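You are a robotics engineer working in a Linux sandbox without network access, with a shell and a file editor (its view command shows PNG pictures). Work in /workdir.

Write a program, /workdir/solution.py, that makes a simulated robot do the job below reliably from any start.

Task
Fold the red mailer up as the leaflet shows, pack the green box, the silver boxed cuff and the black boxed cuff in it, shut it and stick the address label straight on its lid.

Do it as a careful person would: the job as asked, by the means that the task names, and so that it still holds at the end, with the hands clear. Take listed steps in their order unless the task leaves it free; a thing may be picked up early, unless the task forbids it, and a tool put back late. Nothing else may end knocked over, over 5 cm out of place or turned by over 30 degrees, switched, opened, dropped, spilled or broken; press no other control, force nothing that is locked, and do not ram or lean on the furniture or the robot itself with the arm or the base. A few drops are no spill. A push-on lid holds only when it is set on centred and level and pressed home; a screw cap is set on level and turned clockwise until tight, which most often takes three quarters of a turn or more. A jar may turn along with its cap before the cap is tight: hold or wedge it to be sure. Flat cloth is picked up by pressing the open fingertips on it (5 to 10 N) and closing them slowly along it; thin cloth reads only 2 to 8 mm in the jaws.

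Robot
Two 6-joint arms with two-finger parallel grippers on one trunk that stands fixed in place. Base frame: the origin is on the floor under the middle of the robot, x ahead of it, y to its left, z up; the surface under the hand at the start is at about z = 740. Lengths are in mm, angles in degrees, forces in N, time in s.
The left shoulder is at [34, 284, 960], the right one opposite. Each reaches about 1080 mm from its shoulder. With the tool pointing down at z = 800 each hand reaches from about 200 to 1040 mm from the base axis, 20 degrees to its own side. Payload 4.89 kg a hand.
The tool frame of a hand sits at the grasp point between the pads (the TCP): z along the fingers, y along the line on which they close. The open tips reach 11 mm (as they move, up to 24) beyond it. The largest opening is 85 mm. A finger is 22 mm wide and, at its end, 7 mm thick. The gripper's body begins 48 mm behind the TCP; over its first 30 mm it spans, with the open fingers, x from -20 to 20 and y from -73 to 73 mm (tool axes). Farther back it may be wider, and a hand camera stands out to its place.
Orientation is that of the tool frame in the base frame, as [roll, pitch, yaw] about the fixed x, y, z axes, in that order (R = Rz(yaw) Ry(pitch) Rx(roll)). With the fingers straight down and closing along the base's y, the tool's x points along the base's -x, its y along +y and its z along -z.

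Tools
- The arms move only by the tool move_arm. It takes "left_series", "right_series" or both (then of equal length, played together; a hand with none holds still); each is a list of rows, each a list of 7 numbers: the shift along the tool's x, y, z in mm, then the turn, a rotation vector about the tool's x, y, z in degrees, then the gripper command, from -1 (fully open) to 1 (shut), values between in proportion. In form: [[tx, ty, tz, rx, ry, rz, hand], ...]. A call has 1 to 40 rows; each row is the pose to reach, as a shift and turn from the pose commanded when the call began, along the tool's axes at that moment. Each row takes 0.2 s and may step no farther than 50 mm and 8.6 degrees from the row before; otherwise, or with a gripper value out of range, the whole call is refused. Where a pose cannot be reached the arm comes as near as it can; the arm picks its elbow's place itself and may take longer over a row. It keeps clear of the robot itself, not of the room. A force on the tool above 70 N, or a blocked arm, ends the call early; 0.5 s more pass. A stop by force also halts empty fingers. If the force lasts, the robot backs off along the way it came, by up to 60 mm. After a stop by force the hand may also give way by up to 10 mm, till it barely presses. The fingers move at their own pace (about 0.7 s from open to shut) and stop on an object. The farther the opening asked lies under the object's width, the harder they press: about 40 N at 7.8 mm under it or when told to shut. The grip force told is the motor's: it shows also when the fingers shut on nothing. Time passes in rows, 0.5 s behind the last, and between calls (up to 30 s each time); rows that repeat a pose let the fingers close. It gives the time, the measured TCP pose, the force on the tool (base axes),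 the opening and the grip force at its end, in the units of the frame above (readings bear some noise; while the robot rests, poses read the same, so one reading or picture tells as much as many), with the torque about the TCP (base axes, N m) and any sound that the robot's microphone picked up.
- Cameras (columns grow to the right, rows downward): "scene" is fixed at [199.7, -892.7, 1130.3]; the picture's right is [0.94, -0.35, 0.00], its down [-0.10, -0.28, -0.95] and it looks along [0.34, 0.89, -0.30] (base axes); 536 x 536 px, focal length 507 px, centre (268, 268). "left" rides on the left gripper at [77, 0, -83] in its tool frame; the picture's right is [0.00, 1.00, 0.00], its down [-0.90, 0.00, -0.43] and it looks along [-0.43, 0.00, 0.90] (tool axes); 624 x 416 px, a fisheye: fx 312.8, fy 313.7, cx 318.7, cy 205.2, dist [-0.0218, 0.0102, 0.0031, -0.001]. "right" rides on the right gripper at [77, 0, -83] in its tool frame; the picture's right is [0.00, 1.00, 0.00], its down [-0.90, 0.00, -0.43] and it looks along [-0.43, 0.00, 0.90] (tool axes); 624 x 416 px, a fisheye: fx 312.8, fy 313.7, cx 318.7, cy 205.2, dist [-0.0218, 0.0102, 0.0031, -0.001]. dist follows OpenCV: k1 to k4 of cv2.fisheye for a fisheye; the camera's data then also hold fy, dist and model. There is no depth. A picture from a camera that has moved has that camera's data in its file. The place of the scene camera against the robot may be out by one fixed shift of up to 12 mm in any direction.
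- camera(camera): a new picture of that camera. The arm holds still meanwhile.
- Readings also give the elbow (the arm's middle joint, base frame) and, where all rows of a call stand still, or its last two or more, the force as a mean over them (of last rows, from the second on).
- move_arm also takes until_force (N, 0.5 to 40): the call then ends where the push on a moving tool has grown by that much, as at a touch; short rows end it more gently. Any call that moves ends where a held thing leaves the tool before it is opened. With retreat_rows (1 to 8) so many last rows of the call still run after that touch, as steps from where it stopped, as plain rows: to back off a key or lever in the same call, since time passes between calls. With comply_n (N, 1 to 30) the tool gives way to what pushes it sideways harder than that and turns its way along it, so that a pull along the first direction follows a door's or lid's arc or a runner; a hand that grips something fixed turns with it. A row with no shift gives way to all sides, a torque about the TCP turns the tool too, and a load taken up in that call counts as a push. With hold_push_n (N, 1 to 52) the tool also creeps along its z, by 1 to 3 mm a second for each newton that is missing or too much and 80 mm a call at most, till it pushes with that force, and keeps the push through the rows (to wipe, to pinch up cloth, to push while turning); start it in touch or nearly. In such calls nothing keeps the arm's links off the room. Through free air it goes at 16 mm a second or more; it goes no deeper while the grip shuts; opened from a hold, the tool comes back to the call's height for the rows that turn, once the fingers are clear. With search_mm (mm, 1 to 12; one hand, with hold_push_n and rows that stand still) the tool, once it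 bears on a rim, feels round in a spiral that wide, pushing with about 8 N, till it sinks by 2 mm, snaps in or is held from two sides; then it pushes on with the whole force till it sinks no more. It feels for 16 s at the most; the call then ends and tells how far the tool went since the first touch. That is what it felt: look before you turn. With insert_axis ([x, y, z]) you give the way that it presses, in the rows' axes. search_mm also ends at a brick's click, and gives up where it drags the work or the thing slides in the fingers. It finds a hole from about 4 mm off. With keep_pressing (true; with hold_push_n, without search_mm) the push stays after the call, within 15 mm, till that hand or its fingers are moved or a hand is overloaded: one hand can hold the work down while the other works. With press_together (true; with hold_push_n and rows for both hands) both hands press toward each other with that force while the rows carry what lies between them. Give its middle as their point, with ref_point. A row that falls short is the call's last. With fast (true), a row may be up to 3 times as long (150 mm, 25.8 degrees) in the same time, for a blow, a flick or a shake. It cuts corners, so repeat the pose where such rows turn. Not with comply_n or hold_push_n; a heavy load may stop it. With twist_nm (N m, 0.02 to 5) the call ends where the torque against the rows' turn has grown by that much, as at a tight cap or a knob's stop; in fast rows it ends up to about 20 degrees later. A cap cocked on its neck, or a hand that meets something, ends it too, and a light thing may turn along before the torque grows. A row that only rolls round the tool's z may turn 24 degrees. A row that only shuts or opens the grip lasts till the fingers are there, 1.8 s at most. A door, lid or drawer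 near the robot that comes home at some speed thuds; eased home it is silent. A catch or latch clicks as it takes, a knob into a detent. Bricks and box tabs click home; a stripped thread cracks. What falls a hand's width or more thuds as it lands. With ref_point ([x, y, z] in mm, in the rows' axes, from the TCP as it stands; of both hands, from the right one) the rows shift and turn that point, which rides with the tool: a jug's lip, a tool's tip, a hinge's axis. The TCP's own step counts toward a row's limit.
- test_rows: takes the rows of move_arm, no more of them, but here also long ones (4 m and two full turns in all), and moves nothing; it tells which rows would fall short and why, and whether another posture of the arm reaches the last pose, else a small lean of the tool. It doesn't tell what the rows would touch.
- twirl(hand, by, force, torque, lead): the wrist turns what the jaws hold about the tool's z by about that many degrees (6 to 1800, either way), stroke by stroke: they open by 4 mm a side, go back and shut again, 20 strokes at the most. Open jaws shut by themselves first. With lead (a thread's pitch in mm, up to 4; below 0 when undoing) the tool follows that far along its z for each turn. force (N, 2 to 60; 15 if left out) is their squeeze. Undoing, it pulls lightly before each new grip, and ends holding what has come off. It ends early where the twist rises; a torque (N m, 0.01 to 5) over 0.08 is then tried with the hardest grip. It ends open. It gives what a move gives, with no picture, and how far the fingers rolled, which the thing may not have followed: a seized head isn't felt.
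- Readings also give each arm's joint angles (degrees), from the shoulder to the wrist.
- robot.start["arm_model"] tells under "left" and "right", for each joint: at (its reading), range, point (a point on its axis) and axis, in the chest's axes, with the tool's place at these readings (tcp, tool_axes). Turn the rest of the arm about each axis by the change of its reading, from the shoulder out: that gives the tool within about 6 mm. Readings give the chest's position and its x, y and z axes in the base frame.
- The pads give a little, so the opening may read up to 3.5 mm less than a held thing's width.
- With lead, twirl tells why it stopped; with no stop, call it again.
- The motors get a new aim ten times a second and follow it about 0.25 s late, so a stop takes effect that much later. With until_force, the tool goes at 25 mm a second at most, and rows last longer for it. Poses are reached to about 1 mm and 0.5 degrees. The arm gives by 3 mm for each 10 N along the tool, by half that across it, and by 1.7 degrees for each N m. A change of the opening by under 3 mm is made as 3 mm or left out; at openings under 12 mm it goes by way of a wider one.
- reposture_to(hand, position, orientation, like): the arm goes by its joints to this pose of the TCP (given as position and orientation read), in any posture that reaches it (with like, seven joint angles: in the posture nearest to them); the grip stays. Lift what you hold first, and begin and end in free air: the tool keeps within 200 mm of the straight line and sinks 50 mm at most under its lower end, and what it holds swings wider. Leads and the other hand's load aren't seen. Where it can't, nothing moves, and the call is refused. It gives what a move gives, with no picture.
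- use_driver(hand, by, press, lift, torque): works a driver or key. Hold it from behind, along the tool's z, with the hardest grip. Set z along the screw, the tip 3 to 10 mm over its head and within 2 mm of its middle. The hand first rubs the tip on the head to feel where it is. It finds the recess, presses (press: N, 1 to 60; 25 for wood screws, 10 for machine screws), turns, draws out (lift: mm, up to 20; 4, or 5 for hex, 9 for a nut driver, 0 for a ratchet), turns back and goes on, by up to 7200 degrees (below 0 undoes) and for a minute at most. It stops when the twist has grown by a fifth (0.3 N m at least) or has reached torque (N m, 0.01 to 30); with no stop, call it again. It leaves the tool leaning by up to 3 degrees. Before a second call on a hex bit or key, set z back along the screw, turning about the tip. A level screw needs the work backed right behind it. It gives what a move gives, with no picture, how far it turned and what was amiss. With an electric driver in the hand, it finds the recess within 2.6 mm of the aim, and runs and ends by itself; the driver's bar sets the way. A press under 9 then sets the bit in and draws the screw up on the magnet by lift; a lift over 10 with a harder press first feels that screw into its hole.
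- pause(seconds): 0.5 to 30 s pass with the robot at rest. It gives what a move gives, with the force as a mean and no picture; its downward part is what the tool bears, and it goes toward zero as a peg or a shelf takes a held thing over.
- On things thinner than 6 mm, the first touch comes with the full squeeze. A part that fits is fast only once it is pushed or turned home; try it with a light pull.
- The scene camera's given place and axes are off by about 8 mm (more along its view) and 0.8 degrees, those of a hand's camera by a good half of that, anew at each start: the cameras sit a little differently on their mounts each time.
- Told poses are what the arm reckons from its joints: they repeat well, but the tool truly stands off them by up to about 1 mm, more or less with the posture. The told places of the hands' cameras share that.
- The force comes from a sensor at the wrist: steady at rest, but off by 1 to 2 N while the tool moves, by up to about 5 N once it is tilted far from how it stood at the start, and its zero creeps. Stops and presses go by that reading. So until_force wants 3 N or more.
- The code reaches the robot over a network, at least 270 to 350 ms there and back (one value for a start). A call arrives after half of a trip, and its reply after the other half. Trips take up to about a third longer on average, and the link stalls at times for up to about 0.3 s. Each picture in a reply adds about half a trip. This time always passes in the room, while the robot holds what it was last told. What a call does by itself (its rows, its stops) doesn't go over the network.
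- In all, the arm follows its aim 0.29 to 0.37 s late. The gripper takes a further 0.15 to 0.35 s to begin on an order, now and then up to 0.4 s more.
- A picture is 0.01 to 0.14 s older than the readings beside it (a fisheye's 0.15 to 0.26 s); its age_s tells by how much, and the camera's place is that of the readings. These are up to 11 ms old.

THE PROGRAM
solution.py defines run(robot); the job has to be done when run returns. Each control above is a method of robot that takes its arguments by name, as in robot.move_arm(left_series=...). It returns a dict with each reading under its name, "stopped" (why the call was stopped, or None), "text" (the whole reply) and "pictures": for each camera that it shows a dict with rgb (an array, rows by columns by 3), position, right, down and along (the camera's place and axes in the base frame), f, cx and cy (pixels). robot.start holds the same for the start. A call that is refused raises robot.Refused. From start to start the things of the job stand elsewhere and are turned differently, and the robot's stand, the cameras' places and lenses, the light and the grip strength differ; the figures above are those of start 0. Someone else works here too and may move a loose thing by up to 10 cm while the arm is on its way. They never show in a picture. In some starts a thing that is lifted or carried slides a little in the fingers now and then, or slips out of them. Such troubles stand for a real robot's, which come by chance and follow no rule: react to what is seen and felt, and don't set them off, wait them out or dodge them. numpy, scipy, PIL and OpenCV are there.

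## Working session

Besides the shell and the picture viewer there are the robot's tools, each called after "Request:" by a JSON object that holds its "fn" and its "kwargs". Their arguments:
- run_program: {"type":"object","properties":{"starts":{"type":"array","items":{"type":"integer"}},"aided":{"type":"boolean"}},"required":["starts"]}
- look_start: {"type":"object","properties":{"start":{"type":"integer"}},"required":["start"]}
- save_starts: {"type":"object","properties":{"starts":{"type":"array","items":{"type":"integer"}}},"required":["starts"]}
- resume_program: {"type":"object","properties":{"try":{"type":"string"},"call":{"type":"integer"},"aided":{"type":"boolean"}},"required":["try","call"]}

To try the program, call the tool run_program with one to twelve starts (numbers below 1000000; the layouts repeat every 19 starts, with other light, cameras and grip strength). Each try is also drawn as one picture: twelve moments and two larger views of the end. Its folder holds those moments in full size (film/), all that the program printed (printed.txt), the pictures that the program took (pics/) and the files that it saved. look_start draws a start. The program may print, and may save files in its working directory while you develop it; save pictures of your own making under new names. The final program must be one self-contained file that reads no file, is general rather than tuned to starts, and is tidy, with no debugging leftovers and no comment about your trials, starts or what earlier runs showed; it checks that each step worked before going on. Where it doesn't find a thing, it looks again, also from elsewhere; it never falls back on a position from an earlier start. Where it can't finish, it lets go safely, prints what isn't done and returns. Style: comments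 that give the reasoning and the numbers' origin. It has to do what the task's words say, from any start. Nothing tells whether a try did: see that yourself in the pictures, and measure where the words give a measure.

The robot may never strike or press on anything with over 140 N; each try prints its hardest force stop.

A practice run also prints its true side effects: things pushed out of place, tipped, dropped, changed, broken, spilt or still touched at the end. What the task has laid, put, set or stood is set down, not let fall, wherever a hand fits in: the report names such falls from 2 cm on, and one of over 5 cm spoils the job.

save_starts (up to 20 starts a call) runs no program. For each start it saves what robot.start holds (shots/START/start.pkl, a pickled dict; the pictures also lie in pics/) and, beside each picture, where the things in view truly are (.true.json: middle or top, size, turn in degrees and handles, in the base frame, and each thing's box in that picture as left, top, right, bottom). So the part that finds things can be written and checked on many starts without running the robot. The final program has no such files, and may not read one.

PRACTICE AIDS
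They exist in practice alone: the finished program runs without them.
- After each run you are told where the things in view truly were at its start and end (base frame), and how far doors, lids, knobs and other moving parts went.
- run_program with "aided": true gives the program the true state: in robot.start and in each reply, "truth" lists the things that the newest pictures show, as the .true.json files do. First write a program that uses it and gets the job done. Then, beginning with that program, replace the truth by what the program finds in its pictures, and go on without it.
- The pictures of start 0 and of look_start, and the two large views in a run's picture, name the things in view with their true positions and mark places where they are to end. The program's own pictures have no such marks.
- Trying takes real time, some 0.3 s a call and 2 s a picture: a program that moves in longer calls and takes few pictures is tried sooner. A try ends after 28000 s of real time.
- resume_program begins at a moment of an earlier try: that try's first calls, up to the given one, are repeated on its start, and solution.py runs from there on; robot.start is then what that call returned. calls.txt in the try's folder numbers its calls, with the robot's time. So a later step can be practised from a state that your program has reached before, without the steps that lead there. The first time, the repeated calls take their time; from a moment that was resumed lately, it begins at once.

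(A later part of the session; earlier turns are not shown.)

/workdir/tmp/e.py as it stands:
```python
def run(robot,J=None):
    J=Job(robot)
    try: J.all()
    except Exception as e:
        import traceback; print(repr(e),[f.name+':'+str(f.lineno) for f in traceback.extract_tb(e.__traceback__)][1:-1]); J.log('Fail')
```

Request:
{"fn": "run_program", "kwargs": {"starts": [14,9,0,8], "aided": true}}

```text
start 14: the program ran to its end; ended at 544 s after 345 calls; force stops 0; side effects: po mailer is still touched; picture: runs/069_start14/film.png
truly, at the start (base frame, mm): red mailer middle [434.0, 114.0, 741.0], turned -101.0 degrees; green box middle [336.0, 371.0, 751.0], turned -71.0 degrees; red mailer inside top [438.0, 113.0, 743.0], turned -101.0 degrees; boxed cuff middle [572.0, -170.0, 774.0], turned 127.0 degrees; boxed cuff middle [528.0, -321.0, 774.0], turned -136.0 degrees; address label middle [628.0, 382.0, 815.0], turned -79.0 degrees; label feeder middle [660.0, 388.0, 777.0], turned -79.0 degrees; red mailer left inner wall middle [480.0, 347.0, 741.0], turned to 0.0 degrees (shut 90.0, open 0.0); red mailer left wall top middle [472.0, 306.0, 741.0], turned to 0.0 degrees (shut 90.0, open 0.0); red mailer left outer wall middle [464.0, 264.0, 741.0], turned to -0.0 degrees (shut 90.0, open 0.0); red mailer left back ear middle [564.0, 231.0, 741.0], turned to 0.0 degrees (shut 90.0, open 0.0); red mailer right back ear middle [509.0, -44.0, 741.0], turned to 0.0 degrees (shut 90.0, open 0.0); red mailer right lid wing middle [614.0, -57.0, 741.0], turned to 0.0 degrees (shut 90.0, open 0.0); red mailer right inner wall middle [387.0, -120.0, 741.0], turned to 0.0 degrees (shut 90.0, open 0.0); red mailer right wall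 top middle [395.0, -78.0, 741.0], turned to 0.0 degrees (shut 90.0, open 0.0); red mailer left lid wing middle [666.0, 202.0, 741.0], turned to 0.0 degrees (shut 90.0, open 0.0)
truly, at the end (base frame, mm): red mailer middle [504.0, -172.0, 741.0], turned -90.0 degrees; green box middle [336.0, 371.0, 751.0], turned -71.0 degrees; red mailer inside top [508.0, -172.0, 743.0], turned -90.0 degrees; address label middle [628.0, 382.0, 815.0], turned -79.0 degrees; red mailer left wall top middle [503.0, -62.0, 820.0], turned to 93.6 degrees (shut 90.0, open 0.0); red mailer right front ear middle [469.0, -283.0, 779.0], turned to 87.9 degrees (shut 90.0, open 0.0); red mailer left inner wall middle [503.0, -65.0, 781.0], turned to 85.8 degrees (shut 90.0, open 0.0); red mailer left outer wall middle [503.0, -58.0, 781.0], turned to 89.7 degrees (shut 90.0, open 0.0); red mailer right outer wall middle [505.0, -310.0, 772.0], turned to 50.5 degrees (shut 90.0, open 0.0); red mailer right inner wall middle [505.0, -297.0, 820.0], turned to 65.8 degrees (shut 90.0, open 0.0); red mailer front wall middle [438.0, -172.0, 781.0], turned to 90.8 degrees (shut 90.0, open 0.0); red mailer back wall middle [572.0, -171.0, 781.0], turned to 87.7 degrees (shut 90.0, open 0.0); red mailer left lid wing middle [595.0, -39.0, 882.0], turned to 0.0 degrees (shut 90.0, open 0.0); red mailer right wall top middle [505.0, -335.0, 806.0], turned to 48.0 degrees (shut 90.0, open 0.0); red mailer lid middle [596.0, -171.0, 881.0], turned to -17.8 degrees (shut 90.0, open 0.0); red mailer right lid wing middle [595.0, -303.0, 882.0], turned to 3.8 degrees (shut 90.0, open 0.0)
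truly, parts that move: red mailer left inner wall turns from 90 (shut) to 0 (open) degrees: 0 at the start, 0 to 110.2 on the way, 85.8 at the end; red mailer left wall top turns from 90 (shut) to 0 (open) degrees: 0 at the start, 0 to 98.6 on the way, 93.6 at the end; red mailer left outer wall turns from 90 (shut) to 0 (open) degrees: -0 at the start, -0 to 90.3 on the way, 89.7 at the end; red mailer left back ear turns from 90 (shut) to 0 (open) degrees: 0 at the start, -41.2 to 163.5 on the way, 89.6 at the end; red mailer right back ear turns from 90 (shut) to 0 (open) degrees: 0 at the start, -78.8 to 161.3 on the way, 85.3 at the end; red mailer right lid wing turns from 90 (shut) to 0 (open) degrees: 0 at the start, -12.6 to 77.7 on the way, 3.8 at the end; red mailer right inner wall turns from 90 (shut) to 0 (open) degrees: 0 at the start, 0 to 112 on the way, 65.8 at the end; red mailer right wall top turns from 90 (shut) to 0 (open) degrees: 0 at the start, 0 to 90.2 on the way, 48 at the end
Front wall 239.8 | ([501.0, -154.0, 741.0], -90.0, 0) bw=82 fw=93 lbe=-35 lfe=-41 l=-31 rbe=-34 rfe=-41 rlw=4 | F [-0.2  0.7  0.2] [-3.9 -3.5 35.8]
recentre [ 501. -154.  740.] 0.0
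Ears 365.1 | ([501.0, -171.0, 741.0], -90.0, 0) bw=71 fw=84 lbe=86 lfe=88 rbe=85 rfe=88 rlw=4 | F [-4.8  3.  29.7] [-1.2  0.6  0.2]
NO CLICK
RuntimeError('left fell short by [-0.1  1.4 -8.5]') ['all:366', 'roll:253', 'latch:262', 'rise:119', 'go:76']
Fail 542.8 | ([504.0, -172.0, 741.0], -90.0, 0) bw=88 fw=91 lbe=90 lfe=90 liw=86 low=90 lwt=94 l=-18 rbe=85 rfe=88 riw=66 rlw=4 row=50 rwt=48 | F [-0.2 -1.2 -0.7] [-7.  -0.7 28.9]

start 9: the program ran to its end; ended at 536 s after 364 calls; force stops 0; side effects: none; picture: runs/069_start9/film.png
truly, at the start (base frame, mm): red mailer middle [384.0, -27.0, 741.0], turned -95.0 degrees; green box middle [304.0, 323.0, 751.0], turned -159.0 degrees; red mailer inside top [388.0, -28.0, 743.0], turned -95.0 degrees; boxed cuff middle [571.0, -386.0, 774.0], turned 15.0 degrees; boxed cuff middle [318.0, -380.0, 774.0], turned -151.0 degrees; address label middle [547.0, 261.0, 815.0], turned -72.0 degrees; label feeder middle [579.0, 270.0, 777.0], turned -72.0 degrees; red mailer left back ear middle [501.0, 103.0, 741.0], turned to 0.0 degrees (shut 90.0, open 0.0); red mailer left lid wing middle [606.0, 85.0, 741.0], turned to 0.0 degrees (shut 90.0, open 0.0); red mailer left inner wall middle [405.0, 210.0, 741.0], turned to 0.0 degrees (shut 90.0, open 0.0); red mailer left wall top middle [402.0, 168.0, 741.0], turned to 0.0 degrees (shut 90.0, open 0.0); red mailer left outer wall middle [398.0, 125.0, 741.0], turned to -0.0 degrees (shut 90.0, open 0.0); red mailer lid middle [593.0, -47.0, 741.0], turned to -0.0 degrees (shut 90.0, open 0.0); red mailer back wall middle [490.0, -37.0, 741.0], turned to -0.0 degrees (shut 90.0, open 0.0); red mailer right lid wing middle [582.0, -178.0,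 741.0], turned to 0.0 degrees (shut 90.0, open 0.0); red mailer tuck flap middle [694.0, -56.0, 741.0], turned to -0.0 degrees (shut 90.0, open 0.0)
truly, at the end (base frame, mm): red mailer middle [504.0, -175.0, 741.0], turned -89.0 degrees; green box middle [304.0, 323.0, 751.0], turned -159.0 degrees; red mailer inside top [508.0, -175.0, 743.0], turned -89.0 degrees; boxed cuff middle [690.0, -630.0, 774.0], turned 0.0 degrees; boxed cuff middle [539.0, -631.0, 774.0], turned -180.0 degrees; address label middle [547.0, 261.0, 815.0], turned -72.0 degrees; red mailer right lid wing middle [595.0, -305.0, 882.0], turned to 2.0 degrees (shut 90.0, open 0.0); red mailer right wall top middle [506.0, -285.0, 820.0], turned to 93.9 degrees (shut 90.0, open 0.0); red mailer right outer wall middle [506.0, -288.0, 781.0], turned to 89.7 degrees (shut 90.0, open 0.0); red mailer right back ear middle [543.0, -284.0, 780.0], turned to 89.6 degrees (shut 90.0, open 0.0); red mailer right inner wall middle [506.0, -281.0, 781.0], turned to 85.6 degrees (shut 90.0, open 0.0); label feeder middle [579.0, 270.0, 777.0], turned -72.0 degrees; red mailer lid middle [594.0, -173.0, 882.0], turned to -18.4 degrees (shut 90.0, open 0.0); red mailer tuck flap middle [626.0, -173.0, 977.0], turned to 1.3 degrees (shut 90.0, open 0.0); red mailer back wall middle [571.0, -174.0, 781.0], turned to 89.1 degrees (shut 90.0, open 0.0); red mailer front wall middle [438.0, -176.0, 781.0], turned to 90.4 degrees (shut 90.0, open 0.0)
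truly, parts that move: red mailer left back ear turns from 90 (shut) to 0 (open) degrees: 0 at the start, -40.4 to 164.1 on the way, 89.6 at the end; red mailer left lid wing turns from 90 (shut) to 0 (open) degrees: 0 at the start, 0 to 0 on the way, 0 at the end; red mailer left inner wall turns from 90 (shut) to 0 (open) degrees: 0 at the start, 0 to 107.5 on the way, 86.3 at the end; red mailer left wall top turns from 90 (shut) to 0 (open) degrees: 0 at the start, 0 to 98.9 on the way, 93.1 at the end; red mailer left outer wall turns from 90 (shut) to 0 (open) degrees: -0 at the start, -0 to 90.3 on the way, 89.7 at the end; red mailer lid turns from 90 (shut) to 0 (open) degrees: -0 at the start, -59.4 to -0 on the way, -18.4 at the end; red mailer back wall turns from 90 (shut) to 0 (open) degrees: -0 at the start, -0 to 162.1 on the way, 89.1 at the end; red mailer right lid wing turns from 90 (shut) to 0 (open) degrees: 0 at the start, -12.9 to 79.2 on the way, 2 at the end
rub again 0.2
Front wall 240.6 | ([501.0, -173.0, 741.0], -90.0, 0) bw=81 fw=92 lbe=-32 lfe=-40 l=-29 rbe=-32 rfe=-41 rlw=2 | F [-1.   0.2  0.9] [-5.  -1.1 36.2]
Ears 341.8 | ([501.0, -173.0, 741.0], -90.0, 0) bw=69 fw=84 lbe=90 lfe=88 rbe=85 rfe=87 rlw=2 | F [-3.5  4.8 28.8] [-0.8 -1.  -1.8]
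RuntimeError('out of reach') ['all:367', 'pack:322', 'bring:290']
Fail 532.4 | ([504.0, -175.0, 741.0], -89.0, 0) bw=89 fw=90 l=-18 rbe=90 riw=86 rlw=2 row=90 rwt=94 tf=1 | F [ 0.1 -0.6 -1.1] [ 0.4  0.3 -0.5]

start 0: the program ran to its end; ended at 962 s after 598 calls; force stops 0; side effects: none; picture: runs/069_start0/film.png
truly, at the start (base frame, mm): red mailer middle [531.0, -30.0, 741.0], turned -89.0 degrees; green box middle [397.0, 284.0, 751.0], turned -23.0 degrees; red mailer inside top [535.0, -30.0, 743.0], turned -89.0 degrees; boxed cuff middle [547.0, -377.0, 774.0], turned 65.0 degrees; boxed cuff middle [730.0, -280.0, 774.0], turned -57.0 degrees; address label middle [614.0, 282.0, 815.0], turned -61.0 degrees; red mailer right inner wall middle [537.0, -268.0, 741.0], turned to 0.0 degrees (shut 90.0, open 0.0); label feeder middle [643.0, 298.0, 777.0], turned -61.0 degrees; red mailer right wall top middle [536.0, -226.0, 741.0], turned to 0.0 degrees (shut 90.0, open 0.0); red mailer left back ear middle [632.0, 113.0, 741.0], turned to 0.0 degrees (shut 90.0, open 0.0); red mailer right outer wall middle [535.0, -183.0, 741.0], turned to -0.0 degrees (shut 90.0, open 0.0); red mailer left lid wing middle [738.0, 107.0, 741.0], turned to 0.0 degrees (shut 90.0, open 0.0); red mailer left wall top middle [526.0, 166.0, 741.0], turned to 0.0 degrees (shut 90.0, open 0.0); red mailer left inner wall middle [525.0, 208.0, 741.0], turned to 0.0 degrees (shut 90.0, open 0.0); red mailer right front ear middle [430.0, -173.0, 741.0], turned to -0.0 degrees (shut 90.0, open 0.0); red mailer left outer wall middle [527.0, 123.0, 741.0], turned to -0.0 degrees (shut 90.0, open 0.0)
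truly, at the end (base frame, mm): address label middle [512.0, -102.0, 820.0], turned -91.0 degrees; red mailer right wall top middle [513.0, -187.0, 820.0], turned to 94.6 degrees (shut 90.0, open 0.0); red mailer lid middle [513.0, -77.0, 818.0], turned to 91.5 degrees (shut 90.0, open 0.0); red mailer right lid wing middle [514.0, -179.0, 788.0], turned to 90.2 degrees (shut 90.0, open 0.0); red mailer right inner wall middle [513.0, -183.0, 781.0], turned to 84.8 degrees (shut 90.0, open 0.0); red mailer right outer wall middle [513.0, -190.0, 781.0], turned to 89.7 degrees (shut 90.0, open 0.0); red mailer front wall middle [445.0, -77.0, 781.0], turned to 89.4 degrees (shut 90.0, open 0.0); red mailer tuck flap middle [448.0, -77.0, 780.0], turned to 88.2 degrees (shut 90.0, open 0.0); red mailer back wall middle [578.0, -76.0, 781.0], turned to 90.6 degrees (shut 90.0, open 0.0); red mailer left wall top middle [511.0, 33.0, 820.0], turned to 92.5 degrees (shut 90.0, open 0.0); red mailer left lid wing middle [513.0, 25.0, 788.0], turned to 89.8 degrees (shut 90.0, open 0.0); red mailer left inner wall middle [511.0, 30.0, 781.0], turned to 87.0 degrees (shut 90.0, open 0.0); red mailer left outer wall middle [511.0, 37.0, 781.0], turned to 89.7 degrees (shut 90.0, open 0.0); label feeder middle [643.0, 298.0, 777.0], turned -61.0 degrees
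truly, parts that move: red mailer right inner wall turns from 90 (shut) to 0 (open) degrees: 0 at the start, 0 to 102.5 on the way, 84.8 at the end; red mailer right wall top turns from 90 (shut) to 0 (open) degrees: 0 at the start, 0 to 95.6 on the way, 94.6 at the end; red mailer left back ear turns from 90 (shut) to 0 (open) degrees: 0 at the start, -40.3 to 165.1 on the way, 89.6 at the end; red mailer right outer wall turns from 90 (shut) to 0 (open) degrees: -0 at the start, -0 to 90.3 on the way, 89.7 at the end; red mailer left lid wing turns from 90 (shut) to 0 (open) degrees: 0 at the start, 0 to 168.3 on the way, 89.8 at the end; red mailer left wall top turns from 90 (shut) to 0 (open) degrees: 0 at the start, 0 to 98.6 on the way, 92.5 at the end; red mailer left inner wall turns from 90 (shut) to 0 (open) degrees: 0 at the start, 0 to 109.4 on the way, 87 at the end; red mailer right front ear turns from 90 (shut) to 0 (open) degrees: -0 at the start, -78.8 to 164.9 on the way, 89.6 at the end
Front wall 240.9 | ([531.0, -171.0, 741.0], -91.0, 0) bw=82 fw=93 lbe=-38 lfe=-41 l=-30 rbe=-38 rfe=-41 rlw=1 | F [ 0.1 -1.2  0.3] [-3.8 -1.3 34.2]
recentre [ 530. -171.  740.] -1.0
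Ears 365.1 | ([501.0, -170.0, 741.0], -90.0, 0) bw=70 fw=84 lbe=88 lfe=88 rbe=85 rfe=88 rlw=1 | F [-3.9  3.2 30.5] [ 1.2 -0.2  1. ]
Packed 666.5 | ([503.0, -171.0, 741.0], -90.0, 0) fw=91 liw=86 low=90 lwt=93 l=-18 riw=86 rlw=1 rwt=94 tf=1 | F [-0.2 -0.2  0.5] [ 0.4 -0.5  0.1]
Closed 824.2 | None bw=91 fw=89 lfe=90 liw=87 llw=90 low=90 lwt=92 l=91 riw=85 rlw=90 row=90 rwt=95 tf=89 | F [-0.1 -0.3  0.5] [ 0.6 -0.6  0. ]
Labelled 960.7 | ([512.0, -77.0, 741.0], -89.0, 0) bw=91 fw=89 liw=87 llw=90 low=90 lwt=92 l=92 riw=85 rlw=90 row=90 rwt=95 tf=88 | F [-0.2 -0.5  0.1] [-0.3  0.2  0. ]
{'name': 'address label', 'centre': [512.0, -102.0, 820.0], 'size': [100.0, 100.0, 0.0], 'yaw': -91.0, 'tilt': 2, 'foot_top_z': [818.0, 822.0]} {'name': 'red mailer lid', 'centre': [513.0, -77.0, 818.0], 'moves': 'turns', 'axis': [0.01, -1.0, 0.0], 'pivot': [577.0, -76.0, 820.0], 'now': 91.5, 'shut_open': [90.0, 0.0]}

start 8: the program ran to its end; ended at 424 s after 266 calls; force stops 1, the hardest at 90 N; side effects: po mailer is still touched; po mailer right roll is still touched; po mailer right inner is still touched; picture: runs/069_start8/film.png
truly, at the start (base frame, mm): red mailer middle [398.0, 69.0, 741.0], turned -110.0 degrees; green box middle [373.0, 382.0, 751.0], turned 106.0 degrees; red mailer inside top [401.0, 67.0, 743.0], turned -110.0 degrees; boxed cuff middle [654.0, -167.0, 774.0], turned -14.0 degrees; boxed cuff middle [561.0, -337.0, 774.0], turned 150.0 degrees; address label middle [583.0, 359.0, 815.0], turned -103.0 degrees; label feeder middle [616.0, 352.0, 777.0], turned -103.0 degrees; red mailer left inner wall middle [478.0, 293.0, 741.0], turned to 0.0 degrees (shut 90.0, open 0.0); red mailer right lid wing middle [551.0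, -127.0, 741.0], turned to 0.0 degrees (shut 90.0, open 0.0); red mailer left wall top middle [464.0, 253.0, 741.0], turned to 0.0 degrees (shut 90.0, open 0.0); red mailer left back ear middle [544.0, 165.0, 741.0], turned to 0.0 degrees (shut 90.0, open 0.0); red mailer left outer wall middle [449.0, 213.0, 741.0], turned to -0.0 degrees (shut 90.0, open 0.0); red mailer tuck flap middle [690.0, -37.0, 741.0], turned to -0.0 degrees (shut 90.0, open 0.0); red mailer lid middle [596.0, -3.0, 741.0], turned to -0.0 degrees (shut 90.0, open 0.0); red mailer right back ear middle [448.0, -99.0, 741.0], turned to 0.0 degrees (shut 90.0, open 0.0); red mailer left lid wing middle [640.0, 121.0, 741.0], turned to 0.0 degrees (shut 90.0, open 0.0)
truly, at the end (base frame, mm): red mailer middle [504.0, -171.0, 741.0], turned -90.0 degrees; green box middle [373.0, 382.0, 751.0], turned 106.0 degrees; red mailer inside top [508.0, -171.0, 743.0], turned -90.0 degrees; boxed cuff middle [691.0, -630.0, 774.0], turned 0.0 degrees; boxed cuff middle [536.0, -631.0, 774.0], turned 180.0 degrees; address label middle [583.0, 359.0, 815.0], turned -103.0 degrees; red mailer right outer wall middle [504.0, -285.0, 781.0], turned to 89.4 degrees (shut 90.0, open 0.0); red mailer right inner wall middle [504.0, -269.0, 784.0], turned to 84.5 degrees (shut 90.0, open 0.0); red mailer right front ear middle [468.0, -281.0, 779.0], turned to 89.6 degrees (shut 90.0, open 0.0); red mailer right wall top middle [504.0, -282.0, 821.0], turned to 81.0 degrees (shut 90.0, open 0.0); red mailer left front ear middle [468.0, -60.0, 779.0], turned to 87.5 degrees (shut 90.0, open 0.0); red mailer left back ear middle [544.0, -60.0, 783.0], turned to 87.0 degrees (shut 90.0, open 0.0); red mailer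 front wall middle [438.0, -171.0, 781.0], turned to 91.0 degrees (shut 90.0, open 0.0); red mailer back wall middle [574.0, -171.0, 781.0], turned to 84.0 degrees (shut 90.0, open 0.0); red mailer left outer wall middle [504.0, -18.0, 741.0], turned to -0.0 degrees (shut 90.0, open 0.0); red mailer left wall top middle [504.0, 25.0, 741.0], turned to 0.0 degrees (shut 90.0, open 0.0)
truly, parts that move: red mailer left inner wall turns from 90 (shut) to 0 (open) degrees: 0 at the start, 0 to 0 on the way, 0 at the end; red mailer right lid wing turns from 90 (shut) to 0 (open) degrees: 0 at the start, -13.4 to 79 on the way, 3 at the end; red mailer left wall top turns from 90 (shut) to 0 (open) degrees: 0 at the start, 0 to 0 on the way, 0 at the end; red mailer left back ear turns from 90 (shut) to 0 (open) degrees: 0 at the start, -35.9 to 165.4 on the way, 87 at the end; red mailer left outer wall turns from 90 (shut) to 0 (open) degrees: -0 at the start, -0 to 0.4 on the way, -0 at the end; red mailer tuck flap turns from 90 (shut) to 0 (open) degrees: -0 at the start, -0 to 1.4 on the way, 1.4 at the end; red mailer lid turns from 90 (shut) to 0 (open) degrees: -0 at the start, -56.1 to 0.3 on the way, -17 at the end; red mailer right back ear turns from 90 (shut) to 0 (open) degrees: 0 at the start, -72.4 to 160.5 on the way, 89.5 at the end
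Front wall 230.8 | ([501.0, -170.0, 741.0], -90.0, 0) bw=80 fw=92 lfe=-40 l=-25 rbe=-28 rfe=-41 rlw=3 | F [-1.2  0.6 -0.8] [-3.9 -0.9 34.4]
Ears 333.4 | ([501.0, -171.0, 741.0], -91.0, 0) bw=70 fw=84 lbe=87 lfe=88 rbe=85 rfe=88 rlw=3 | F [-6.6  3.  29.7] [ 0.3  0.  -0.6]
RuntimeError('stopped in row 8 (right hand): the force on the tool passed its limit at 90 N (the readings are from after the stop); the commanded pose is now the measured one') ['all:366', 'roll:253', 'latch:261', 'press:127', 'run:117']
Fail 422.1 | ([504.0, -171.0, 741.0], -90.0, 0) bw=84 fw=91 lbe=87 lfe=88 rbe=90 rfe=90 riw=84 row=89 rwt=81 | F [-0.3 -0.3  4.5] [-1.  -0.1  3.5]
```

```bash
cd /workdir/runs; for s in 14 8 9; do echo "== $s"; awk '/^Ears/{f=1} f&&/^(front|pushed|back|true|held|over|two|rolled|g19|g14|g0|open|pressed)/{print} /^pressed/&&f{exit}' 069_start$s/log.txt | sed 's/(\[.*0) //' | cut -c1-170; done; grep "test" 069_start9/log.txt | tail -4 | cut -c1-260
```

```text
== 14
front 370.7 | bw=71 fw=92 lbe=86 lfe=88 l=-31 rbe=85 rfe=88 | F [-3.2  3.7 29.7] [ 0.2 -0.7 -1.2]
front 370.7 | bw=71 fw=92 lbe=86 lfe=88 l=-31 rbe=85 rfe=88 | F [-3.2  3.7 29.7] [ 0.2 -0.7 -1.2]
pushed 381.1 | bw=92 fw=92 lbe=86 lfe=88 l=-4 rbe=85 rfe=88 rlw=4 tf=1 | F [-4.6  3.6 30. ] [ 1.3 -0.6  0.3]
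back 384.4 | bw=88 fw=92 lbe=86 lfe=88 l=-17 rbe=85 rfe=88 | F [-4.8  3.9 29.9] [ 1.1 -0.1 -0.2]
true 384.4 | bw=88 fw=92 lbe=86 lfe=88 l=-17 rbe=85 rfe=88 | F [-4.8  3.9 29.9] [ 1.1 -0.1 -0.2]
held 396.8 | bw=88 fw=92 lbe=86 lfe=88 l=-17 rbe=85 rfe=88 rlw=4 | F [-6.3  4.7 29.1] [ 0.5  0.1 -0.3]
over 419.3 | bw=87 fw=92 lbe=86 lfe=88 rbe=90 rfe=90 riw=21 rlw=4 row=90 rwt=30 | F [-5.5  4.1 28.7] [-1.9 -2.2  1. ]
two 429.2 | bw=86 fw=92 lbe=86 lfe=88 rbe=90 rfe=90 riw=20 rlw=4 row=90 rwt=44 | F [-6.6  4.6 30.8] [-0.4 -1.9  0.7]
rolled 433.9 | bw=86 fw=91 lbe=86 lfe=88 rbe=90 rfe=90 riw=90 rlw=4 row=89 rwt=75 | F [-6.7  4.7 30.9] [0.1 1.1 1.2]
g19 438.6 | bw=86 fw=91 lbe=86 lfe=88 rbe=90 rfe=90 riw=98 rlw=4 row=89 rwt=73 | F [-6.3  4.7 30.9] [0.9 0.2 1.5]
g14 443.4 | bw=86 fw=91 lbe=86 lfe=88 rbe=90 rfe=90 riw=103 rlw=4 row=90 rwt=71 | F [-4.9  3.2 31.1] [ 0.3  2.6 -1.1]
g0 448.2 | bw=86 fw=91 lbe=86 lfe=88 rbe=90 rfe=90 riw=112 rlw=4 row=90 rwt=68 | F [-5.6  0.4 29.8] [-0.1 -1.2  0.3]
open 450.4 | bw=86 fw=91 lbe=86 lfe=88 rbe=90 rfe=90 riw=98 rlw=4 row=89 rwt=64 | F [-5.7  0.7 30.2] [-0.5  0.   0.1]
pressed 454.6 | bw=86 fw=91 lbe=86 lfe=88 rbe=90 rfe=90 riw=75 row=89 rwt=90 | F [-3.7 -0.5 28.7] [-9.7  0.5 44. ]
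== 8
front 339.1 | bw=70 fw=92 lbe=87 lfe=88 l=-25 rbe=84 rfe=88 | F [-4.5  4.4 28.5] [ 0.2 -0.3 -0.7]
front 339.1 | bw=70 fw=92 lbe=87 lfe=88 l=-25 rbe=84 rfe=88 | F [-4.5  4.4 28.5] [ 0.2 -0.3 -0.7]
pushed 349.6 | bw=92 fw=92 lbe=87 lfe=88 l=-4 rfe=88 rlw=3 tf=1 | F [-4.7  3.4 29.2] [0.8 0.  0.1]
back 352.8 | bw=85 fw=92 lbe=87 lfe=88 l=-17 rbe=84 rfe=88 | F [-4.   3.5 28.2] [ 0.3  0.1 -0.2]
true 352.8 | bw=85 fw=92 lbe=87 lfe=88 l=-17 rbe=84 rfe=88 | F [-4.   3.5 28.2] [ 0.3  0.1 -0.2]
held 365.4 | bw=85 fw=92 lbe=87 lfe=88 l=-17 rfe=88 rlw=3 | F [-6.4  4.6 29.4] [0.5 0.3 0.4]
over 387.6 | bw=84 fw=92 lbe=87 lfe=88 rbe=90 riw=18 rlw=3 row=90 rwt=31 | F [-5.5  4.3 29.1] [-1.  -3.2  1.6]
two 397.5 | bw=83 fw=92 lbe=87 lfe=88 rbe=90 rfe=90 riw=18 row=90 rwt=45 | F [-5.3  4.  29.2] [ 0.6 -2.7  1.2]
rolled 401.1 | bw=83 fw=91 lbe=87 lfe=88 rbe=89 rfe=90 riw=95 row=89 rwt=70 | F [-5.3  3.5 29.2] [0.7 1.2 1.8]
g19 405.9 | bw=83 fw=91 lbe=87 lfe=88 rbe=90 rfe=90 riw=104 row=90 rwt=66 | F [-4.9  3.4 28.9] [ 0.8  1.4 -0.3]
g14 410.6 | bw=83 fw=91 lbe=87 lfe=88 rbe=90 rfe=90 riw=111 row=90 rwt=64 | F [-5.   3.6 29.5] [0.2 1.1 0.5]
g0 415.3 | bw=83 fw=91 lbe=87 lfe=88 rbe=90 rfe=90 riw=116 row=90 rwt=64 | F [-4.8  3.2 29.1] [ 1.5 -1.1  0.2]
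open 417.7 | bw=83 fw=91 lbe=87 lfe=88 rbe=90 rfe=90 riw=103 row=89 rwt=58 | F [-4.5  3.1 29. ] [-0.1  0.4  0.6]
== 9
front 347.2 | bw=69 fw=92 lbe=90 lfe=88 l=-29 rbe=85 rfe=87 | F [-2.8  3.8 29.8] [-0.5 -0.2 -1.4]
front 347.2 | bw=69 fw=92 lbe=90 lfe=88 l=-29 rbe=85 rfe=87 | F [-2.8  3.8 29.8] [-0.5 -0.2 -1.4]
pushed 357.7 | bw=92 fw=92 lbe=90 lfe=88 l=-4 rfe=87 rlw=2 tf=1 | F [-3.4  2.8 30.2] [ 1.5  0.2 -0.8]
back 360.8 | bw=86 fw=92 lbe=90 lfe=88 l=-18 rbe=85 rfe=87 | F [-3.   3.3 30.4] [ 0.7  0.5 -0.5]
true 360.8 | bw=86 fw=92 lbe=90 lfe=88 l=-18 rbe=85 rfe=87 | F [-3.   3.3 30.4] [ 0.7  0.5 -0.5]
held 373.9 | bw=86 fw=92 lbe=90 lfe=88 l=-18 rfe=87 rlw=2 | F [-6.6  5.  29.3] [ 0.6  0.3 -0.4]
over 399.0 | bw=85 fw=91 lbe=90 lfe=88 rbe=90 riw=24 rlw=2 row=90 rwt=27 | F [-6.4  4.9 29.6] [-1.1 -4.4 -0.2]
two 408.9 | bw=85 fw=90 lbe=90 lfe=88 rbe=90 rfe=90 riw=24 row=90 rwt=41 | F [-6.   5.4 29.3] [-1.4 -4.1 -0.3]
rolled 413.4 | bw=85 fw=90 lbe=90 lfe=88 rbe=90 rfe=90 riw=69 row=89 rwt=94 | F [-5.5  4.7 29.2] [ 1.2  1.3 -0.9]
g19 418.1 | bw=85 fw=90 lbe=90 lfe=88 rbe=90 rfe=90 riw=75 row=89 rwt=91 | F [-4.4  3.7 29. ] [1.7 6.1 4.2]
g14 422.8 | bw=85 fw=90 lbe=90 lfe=88 rbe=90 rfe=90 riw=94 row=89 rwt=77 | F [-4.3  2.2 28.7] [1.7 5.6 3.7]
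g0 427.8 | bw=85 fw=90 lbe=90 lfe=88 rbe=90 rfe=90 riw=105 row=90 rwt=76 | F [-3.9  3.  28.8] [-0.1 -3.3  1.4]
open 429.9 | bw=85 fw=90 lbe=90 lfe=88 rbe=90 rfe=90 riw=103 row=90 rwt=76 | F [-4.3  2.7 28.7] [ 0.3  0.  -0.9]
pressed 434.0 | bw=88 fw=90 lbe=90 lfe=88 rbe=90 rfe=90 riw=85 row=90 rwt=95 | F [-3.7  1.2 29.3] [-9.1 -0.3 46.6]
   test left hand would fall short: row 3 (row 3: the arm would meet the robot's body; short by 41.0 mm and 0.0 degrees; no clear posture reaches the last pose from here; it does with the tool turned by [-14.
   test left hand would fall short: row 3 (row 3: the arm would meet the robot's body; short by 41.0 mm and 0.0 degrees; no clear posture reaches the last pose from here; it does with the tool turned by [14.0
   test left hand would fall short: row 3 (row 3: the arm would meet the robot's body; short by 35.0 mm and 0.0 degrees; no clear posture reaches the last pose from here; it does with the tool turned by [-14.
   test left hand would fall short: row 3 (row 3: the arm would meet the robot's body; short by 35.0 mm and 0.0 degrees; no clear posture reaches the last pose from here; it does with the tool turned by [14.0
```

```bash
cd /workdir; wc -l dev/*.py tmp/e.py; cat dev/lib.py
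```

```text
   26 dev/base0.py
   27 dev/cam.py
    8 dev/ed.py
  319 dev/job.py
  113 dev/job_old.py
  275 dev/job_v1.py
   29 dev/kin.py
   96 dev/lib.py
   28 dev/rep.py
  214 dev/sim.py
   11 dev/tile.py
   20 dev/top.py
    5 tmp/e.py
 1171 total
import numpy as np, cv2, pickle, json, re
from scipy.spatial.transform import Rotation as Rot
np.set_printoptions(precision=1,suppress=True,linewidth=200)
def rpy(o): return Rot.from_euler('xyz', o, degrees=True).as_matrix()
def rot(axis, deg):
    a=np.array(axis,float); return Rot.from_rotvec(a/np.linalg.norm(a)*np.radians(deg)).as_matrix()
X,Y,Z=np.eye(3)
DOWN=np.diag([-1.,1.,-1.])
def V(*a): return np.array(a,float)
def frame(z,y):
    z=np.array(z,float); z/=np.linalg.norm(z); y=np.array(y,float); y=y-z*(y@z); y/=np.linalg.norm(y)
    return np.column_stack([np.cross(y,z),y,z])
def lean(lx=0,ly=0,yaw=0):
    a=np.hypot(lx,ly)
    return (rot((-ly,lx,0),a) if a else np.eye(3))@rot(Z,yaw)@DOWN
def leaning(R):
    up=-R[:,2]; l=up[:2]/max(np.hypot(*up[:2]),1e-9)*np.degrees(np.arccos(np.clip(up[2],-1,1))); Q=R@DOWN; T=(lean(*l)@DOWN).T@Q
    return V(*l,np.degrees(np.arctan2(T[1,0],T[0,0])))
def angle(A,B): return np.degrees(Rot.from_matrix(A.T@B).magnitude())
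def between(A,B,f):
    if angle(A,B)>60: return lean(*((1-f)*leaning(A)+f*leaning(B)))
    return A@Rot.from_rotvec(Rot.from_matrix(A.T@B).as_rotvec()*f).as_matrix()
def gcmd(gap): return float(np.clip(1-2*gap/85,-1,1))
def note(*a):
    with open('log.txt','a') as f: print(*a,file=f)
class Slip(Exception): pass
class Arms:
    only=None
    def __init__(s,robot):
        s.r=robot; s.last=robot.start; s.cmd={}; s.gap={}
        for h in ('left','right'):
            s.cmd[h]=s.aim(h); g=s.last[h+'_finger_gap']; s.gap[h]=0 if g<4 else min(85,g)
    def pose(s,h): return np.array(s.last[h+'_position'],float), rpy(s.last[h+'_orientation'])
    def aim(s,h):
        p,R=s.pose(h); F=s.force(h); n=np.linalg.norm(F)
        return (p-R@(V(.15,.15,.3)*(R.T@F)) if n>4 else p),R
    def force(s,h): return np.array(s.last[h+'_force'],float)
    def play(s,step=40,turn=8,carry=False,**kw):
        W={h:kw.pop(h) for h in ('left','right') if h in kw}
        n=max(len(w) for w in W.values())
        cur={h:(*s.cmd[h],s.gap[h]) for h in W}; rows={h:[] for h in W}
        for i in range(n):
            nxt={}; m=1
            for h in W:
                w=W[h][min(i,len(W[h])-1)]; w=tuple(w)+(None,)*(3-len(w))
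                nxt[h]=tuple(c if v is None else v for c,v in zip(cur[h],w))
                m=max(m,np.ceil(np.linalg.norm(nxt[h][0]-cur[h][0])/step-1e-6),np.ceil(sum(angle(between(cur[h][1],nxt[h][1],k/8),between(cur[h][1],nxt[h][1],(k+1)/8)) for k in range(8))/turn-1e-6))
            for h in W:
                (p0,R0,g0),(p1,R1,g1)=cur[h],nxt[h]
                for k in range(1,int(m)+1): rows[h].append((p0+(p1-p0)*k/m,between(R0,R1,k/m),g0+(g1-g0)*k/m))
            cur=nxt
        N=len(next(iter(rows.values()))); a=0
        while a<N:
            args={}
            for h in W:
                p0,R0=s.cmd[h]
                args[h+'_series']=[[*map(float,R0.T@(p-p0)),*map(float,Rot.from_matrix(R0.T@R).as_rotvec(degrees=True)),gcmd(g)] for p,R,g in rows[h][a:a+40]]
            s.last=s.r.move_arm(**args,**kw); stop=s.last['stopped']
            for h in W: note(f"  t={s.last['time_s']:.1f} {h} n={len(rows[h][a:a+40])} err={s.pose(h)[0]-rows[h][a:a+40][-1][0]} F={s.force(h)} gap={s.last[h+'_finger_gap']:.1f}/{s.last[h+'_finger_force']:.0f} {list(kw) or ''} {(stop or '')[:70]} {'CLICK' if 'click' in s.last['text'] else ''}")
            for h in W:
                p,R,g=rows[h][a:a+40][-1]; s.gap[h]=g
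                q,Q=s.aim(h); free=np.linalg.norm(s.force(h))<4
                s.cmd[h]=(q,Q) if stop or 'hold_push_n' in kw or (free and np.linalg.norm(q-p)>2) else (p,R)
                if not stop and 'hold_push_n' not in kw and (np.linalg.norm(q-p)>8 or angle(Q,R)>8): note(s.last['text']); raise RuntimeError(f'{h} fell short by {q-p}')
                if free and np.linalg.norm(q-p)>2 and not stop and 'hold_push_n' not in kw: note('   resync',q-p)
            if stop and 'left the tool' in stop and carry: raise Slip()
            if stop and 'left the tool' in stop:
                k=a+int(re.search(r'row (\d+)',stop)[1])-1; note('   go on from',k)
                return s.play(step,turn,**{h:rows[h][k:] for h in W},**kw)
            if stop:
                if 'as much as was asked' not in stop: raise RuntimeError(stop)
                break
            a+=40
        return s.last
    def go(s,h,p=None,R=None,g=None,**kw):
        return s.play(**{h:[(None if p is None else np.array(p,float),R,g)]},**kw)
    def can(s,h,ws):
        p0,R0=s.cmd[h]; rows=[[*map(float,R0.T@(p-p0)),*map(float,Rot.from_matrix(R0.T@R).as_rotvec(degrees=True)),gcmd(g)] for p,R,g in ws]
        r=s.r.test_rows(**{h+'_series':rows}); note('   test',r['text'][:200])
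        return 'every row is in reach' in r['text']
    def shot(s,c):
        r=s.r.camera(camera=c); T=r.get('truth',[])
        with open('truth.jsonl','a') as f: print(json.dumps(dict(tag=s.tag,cam=c,truth=T,pos=[float(v) for v in r['pictures'][c]['position']] if r['pictures'] else 0,**{k:v for k,v in s.last.items() if k.startswith(('left_','right_','time'))})),file=f)
        return T
    tag=''
    def truth(s,cams=('scene',)):
        T={}
        for c in cams:
            for t in s.shot(c): T[t['name'].replace('red mailer ','')]=t
        return T
    def show(s,tag='',cams=('scene',)):
        s.tag=tag; T=s.truth(cams); m=T.get('red mailer')
        ab=lambda n:''.join(w[0] for w in n.split())
        for out in (print,note)[not tag[:1].isupper():]: out(tag,s.last['time_s'],'|',m and (m['centre'],m['yaw'],m['tilt']),' '.join(f"{ab(n)}={t['now']:.0f}" for n,t in sorted(T.items()) if 'now' in t and abs(t['now'])>.5 and (not s.only or ab(n) in s.only)),'| F',s.force('left'),s.force('right'))
        return T
def tipz(gap): return 11-44+np.sqrt(57.5**2-(37-(85.4-gap)/2)**2)
```

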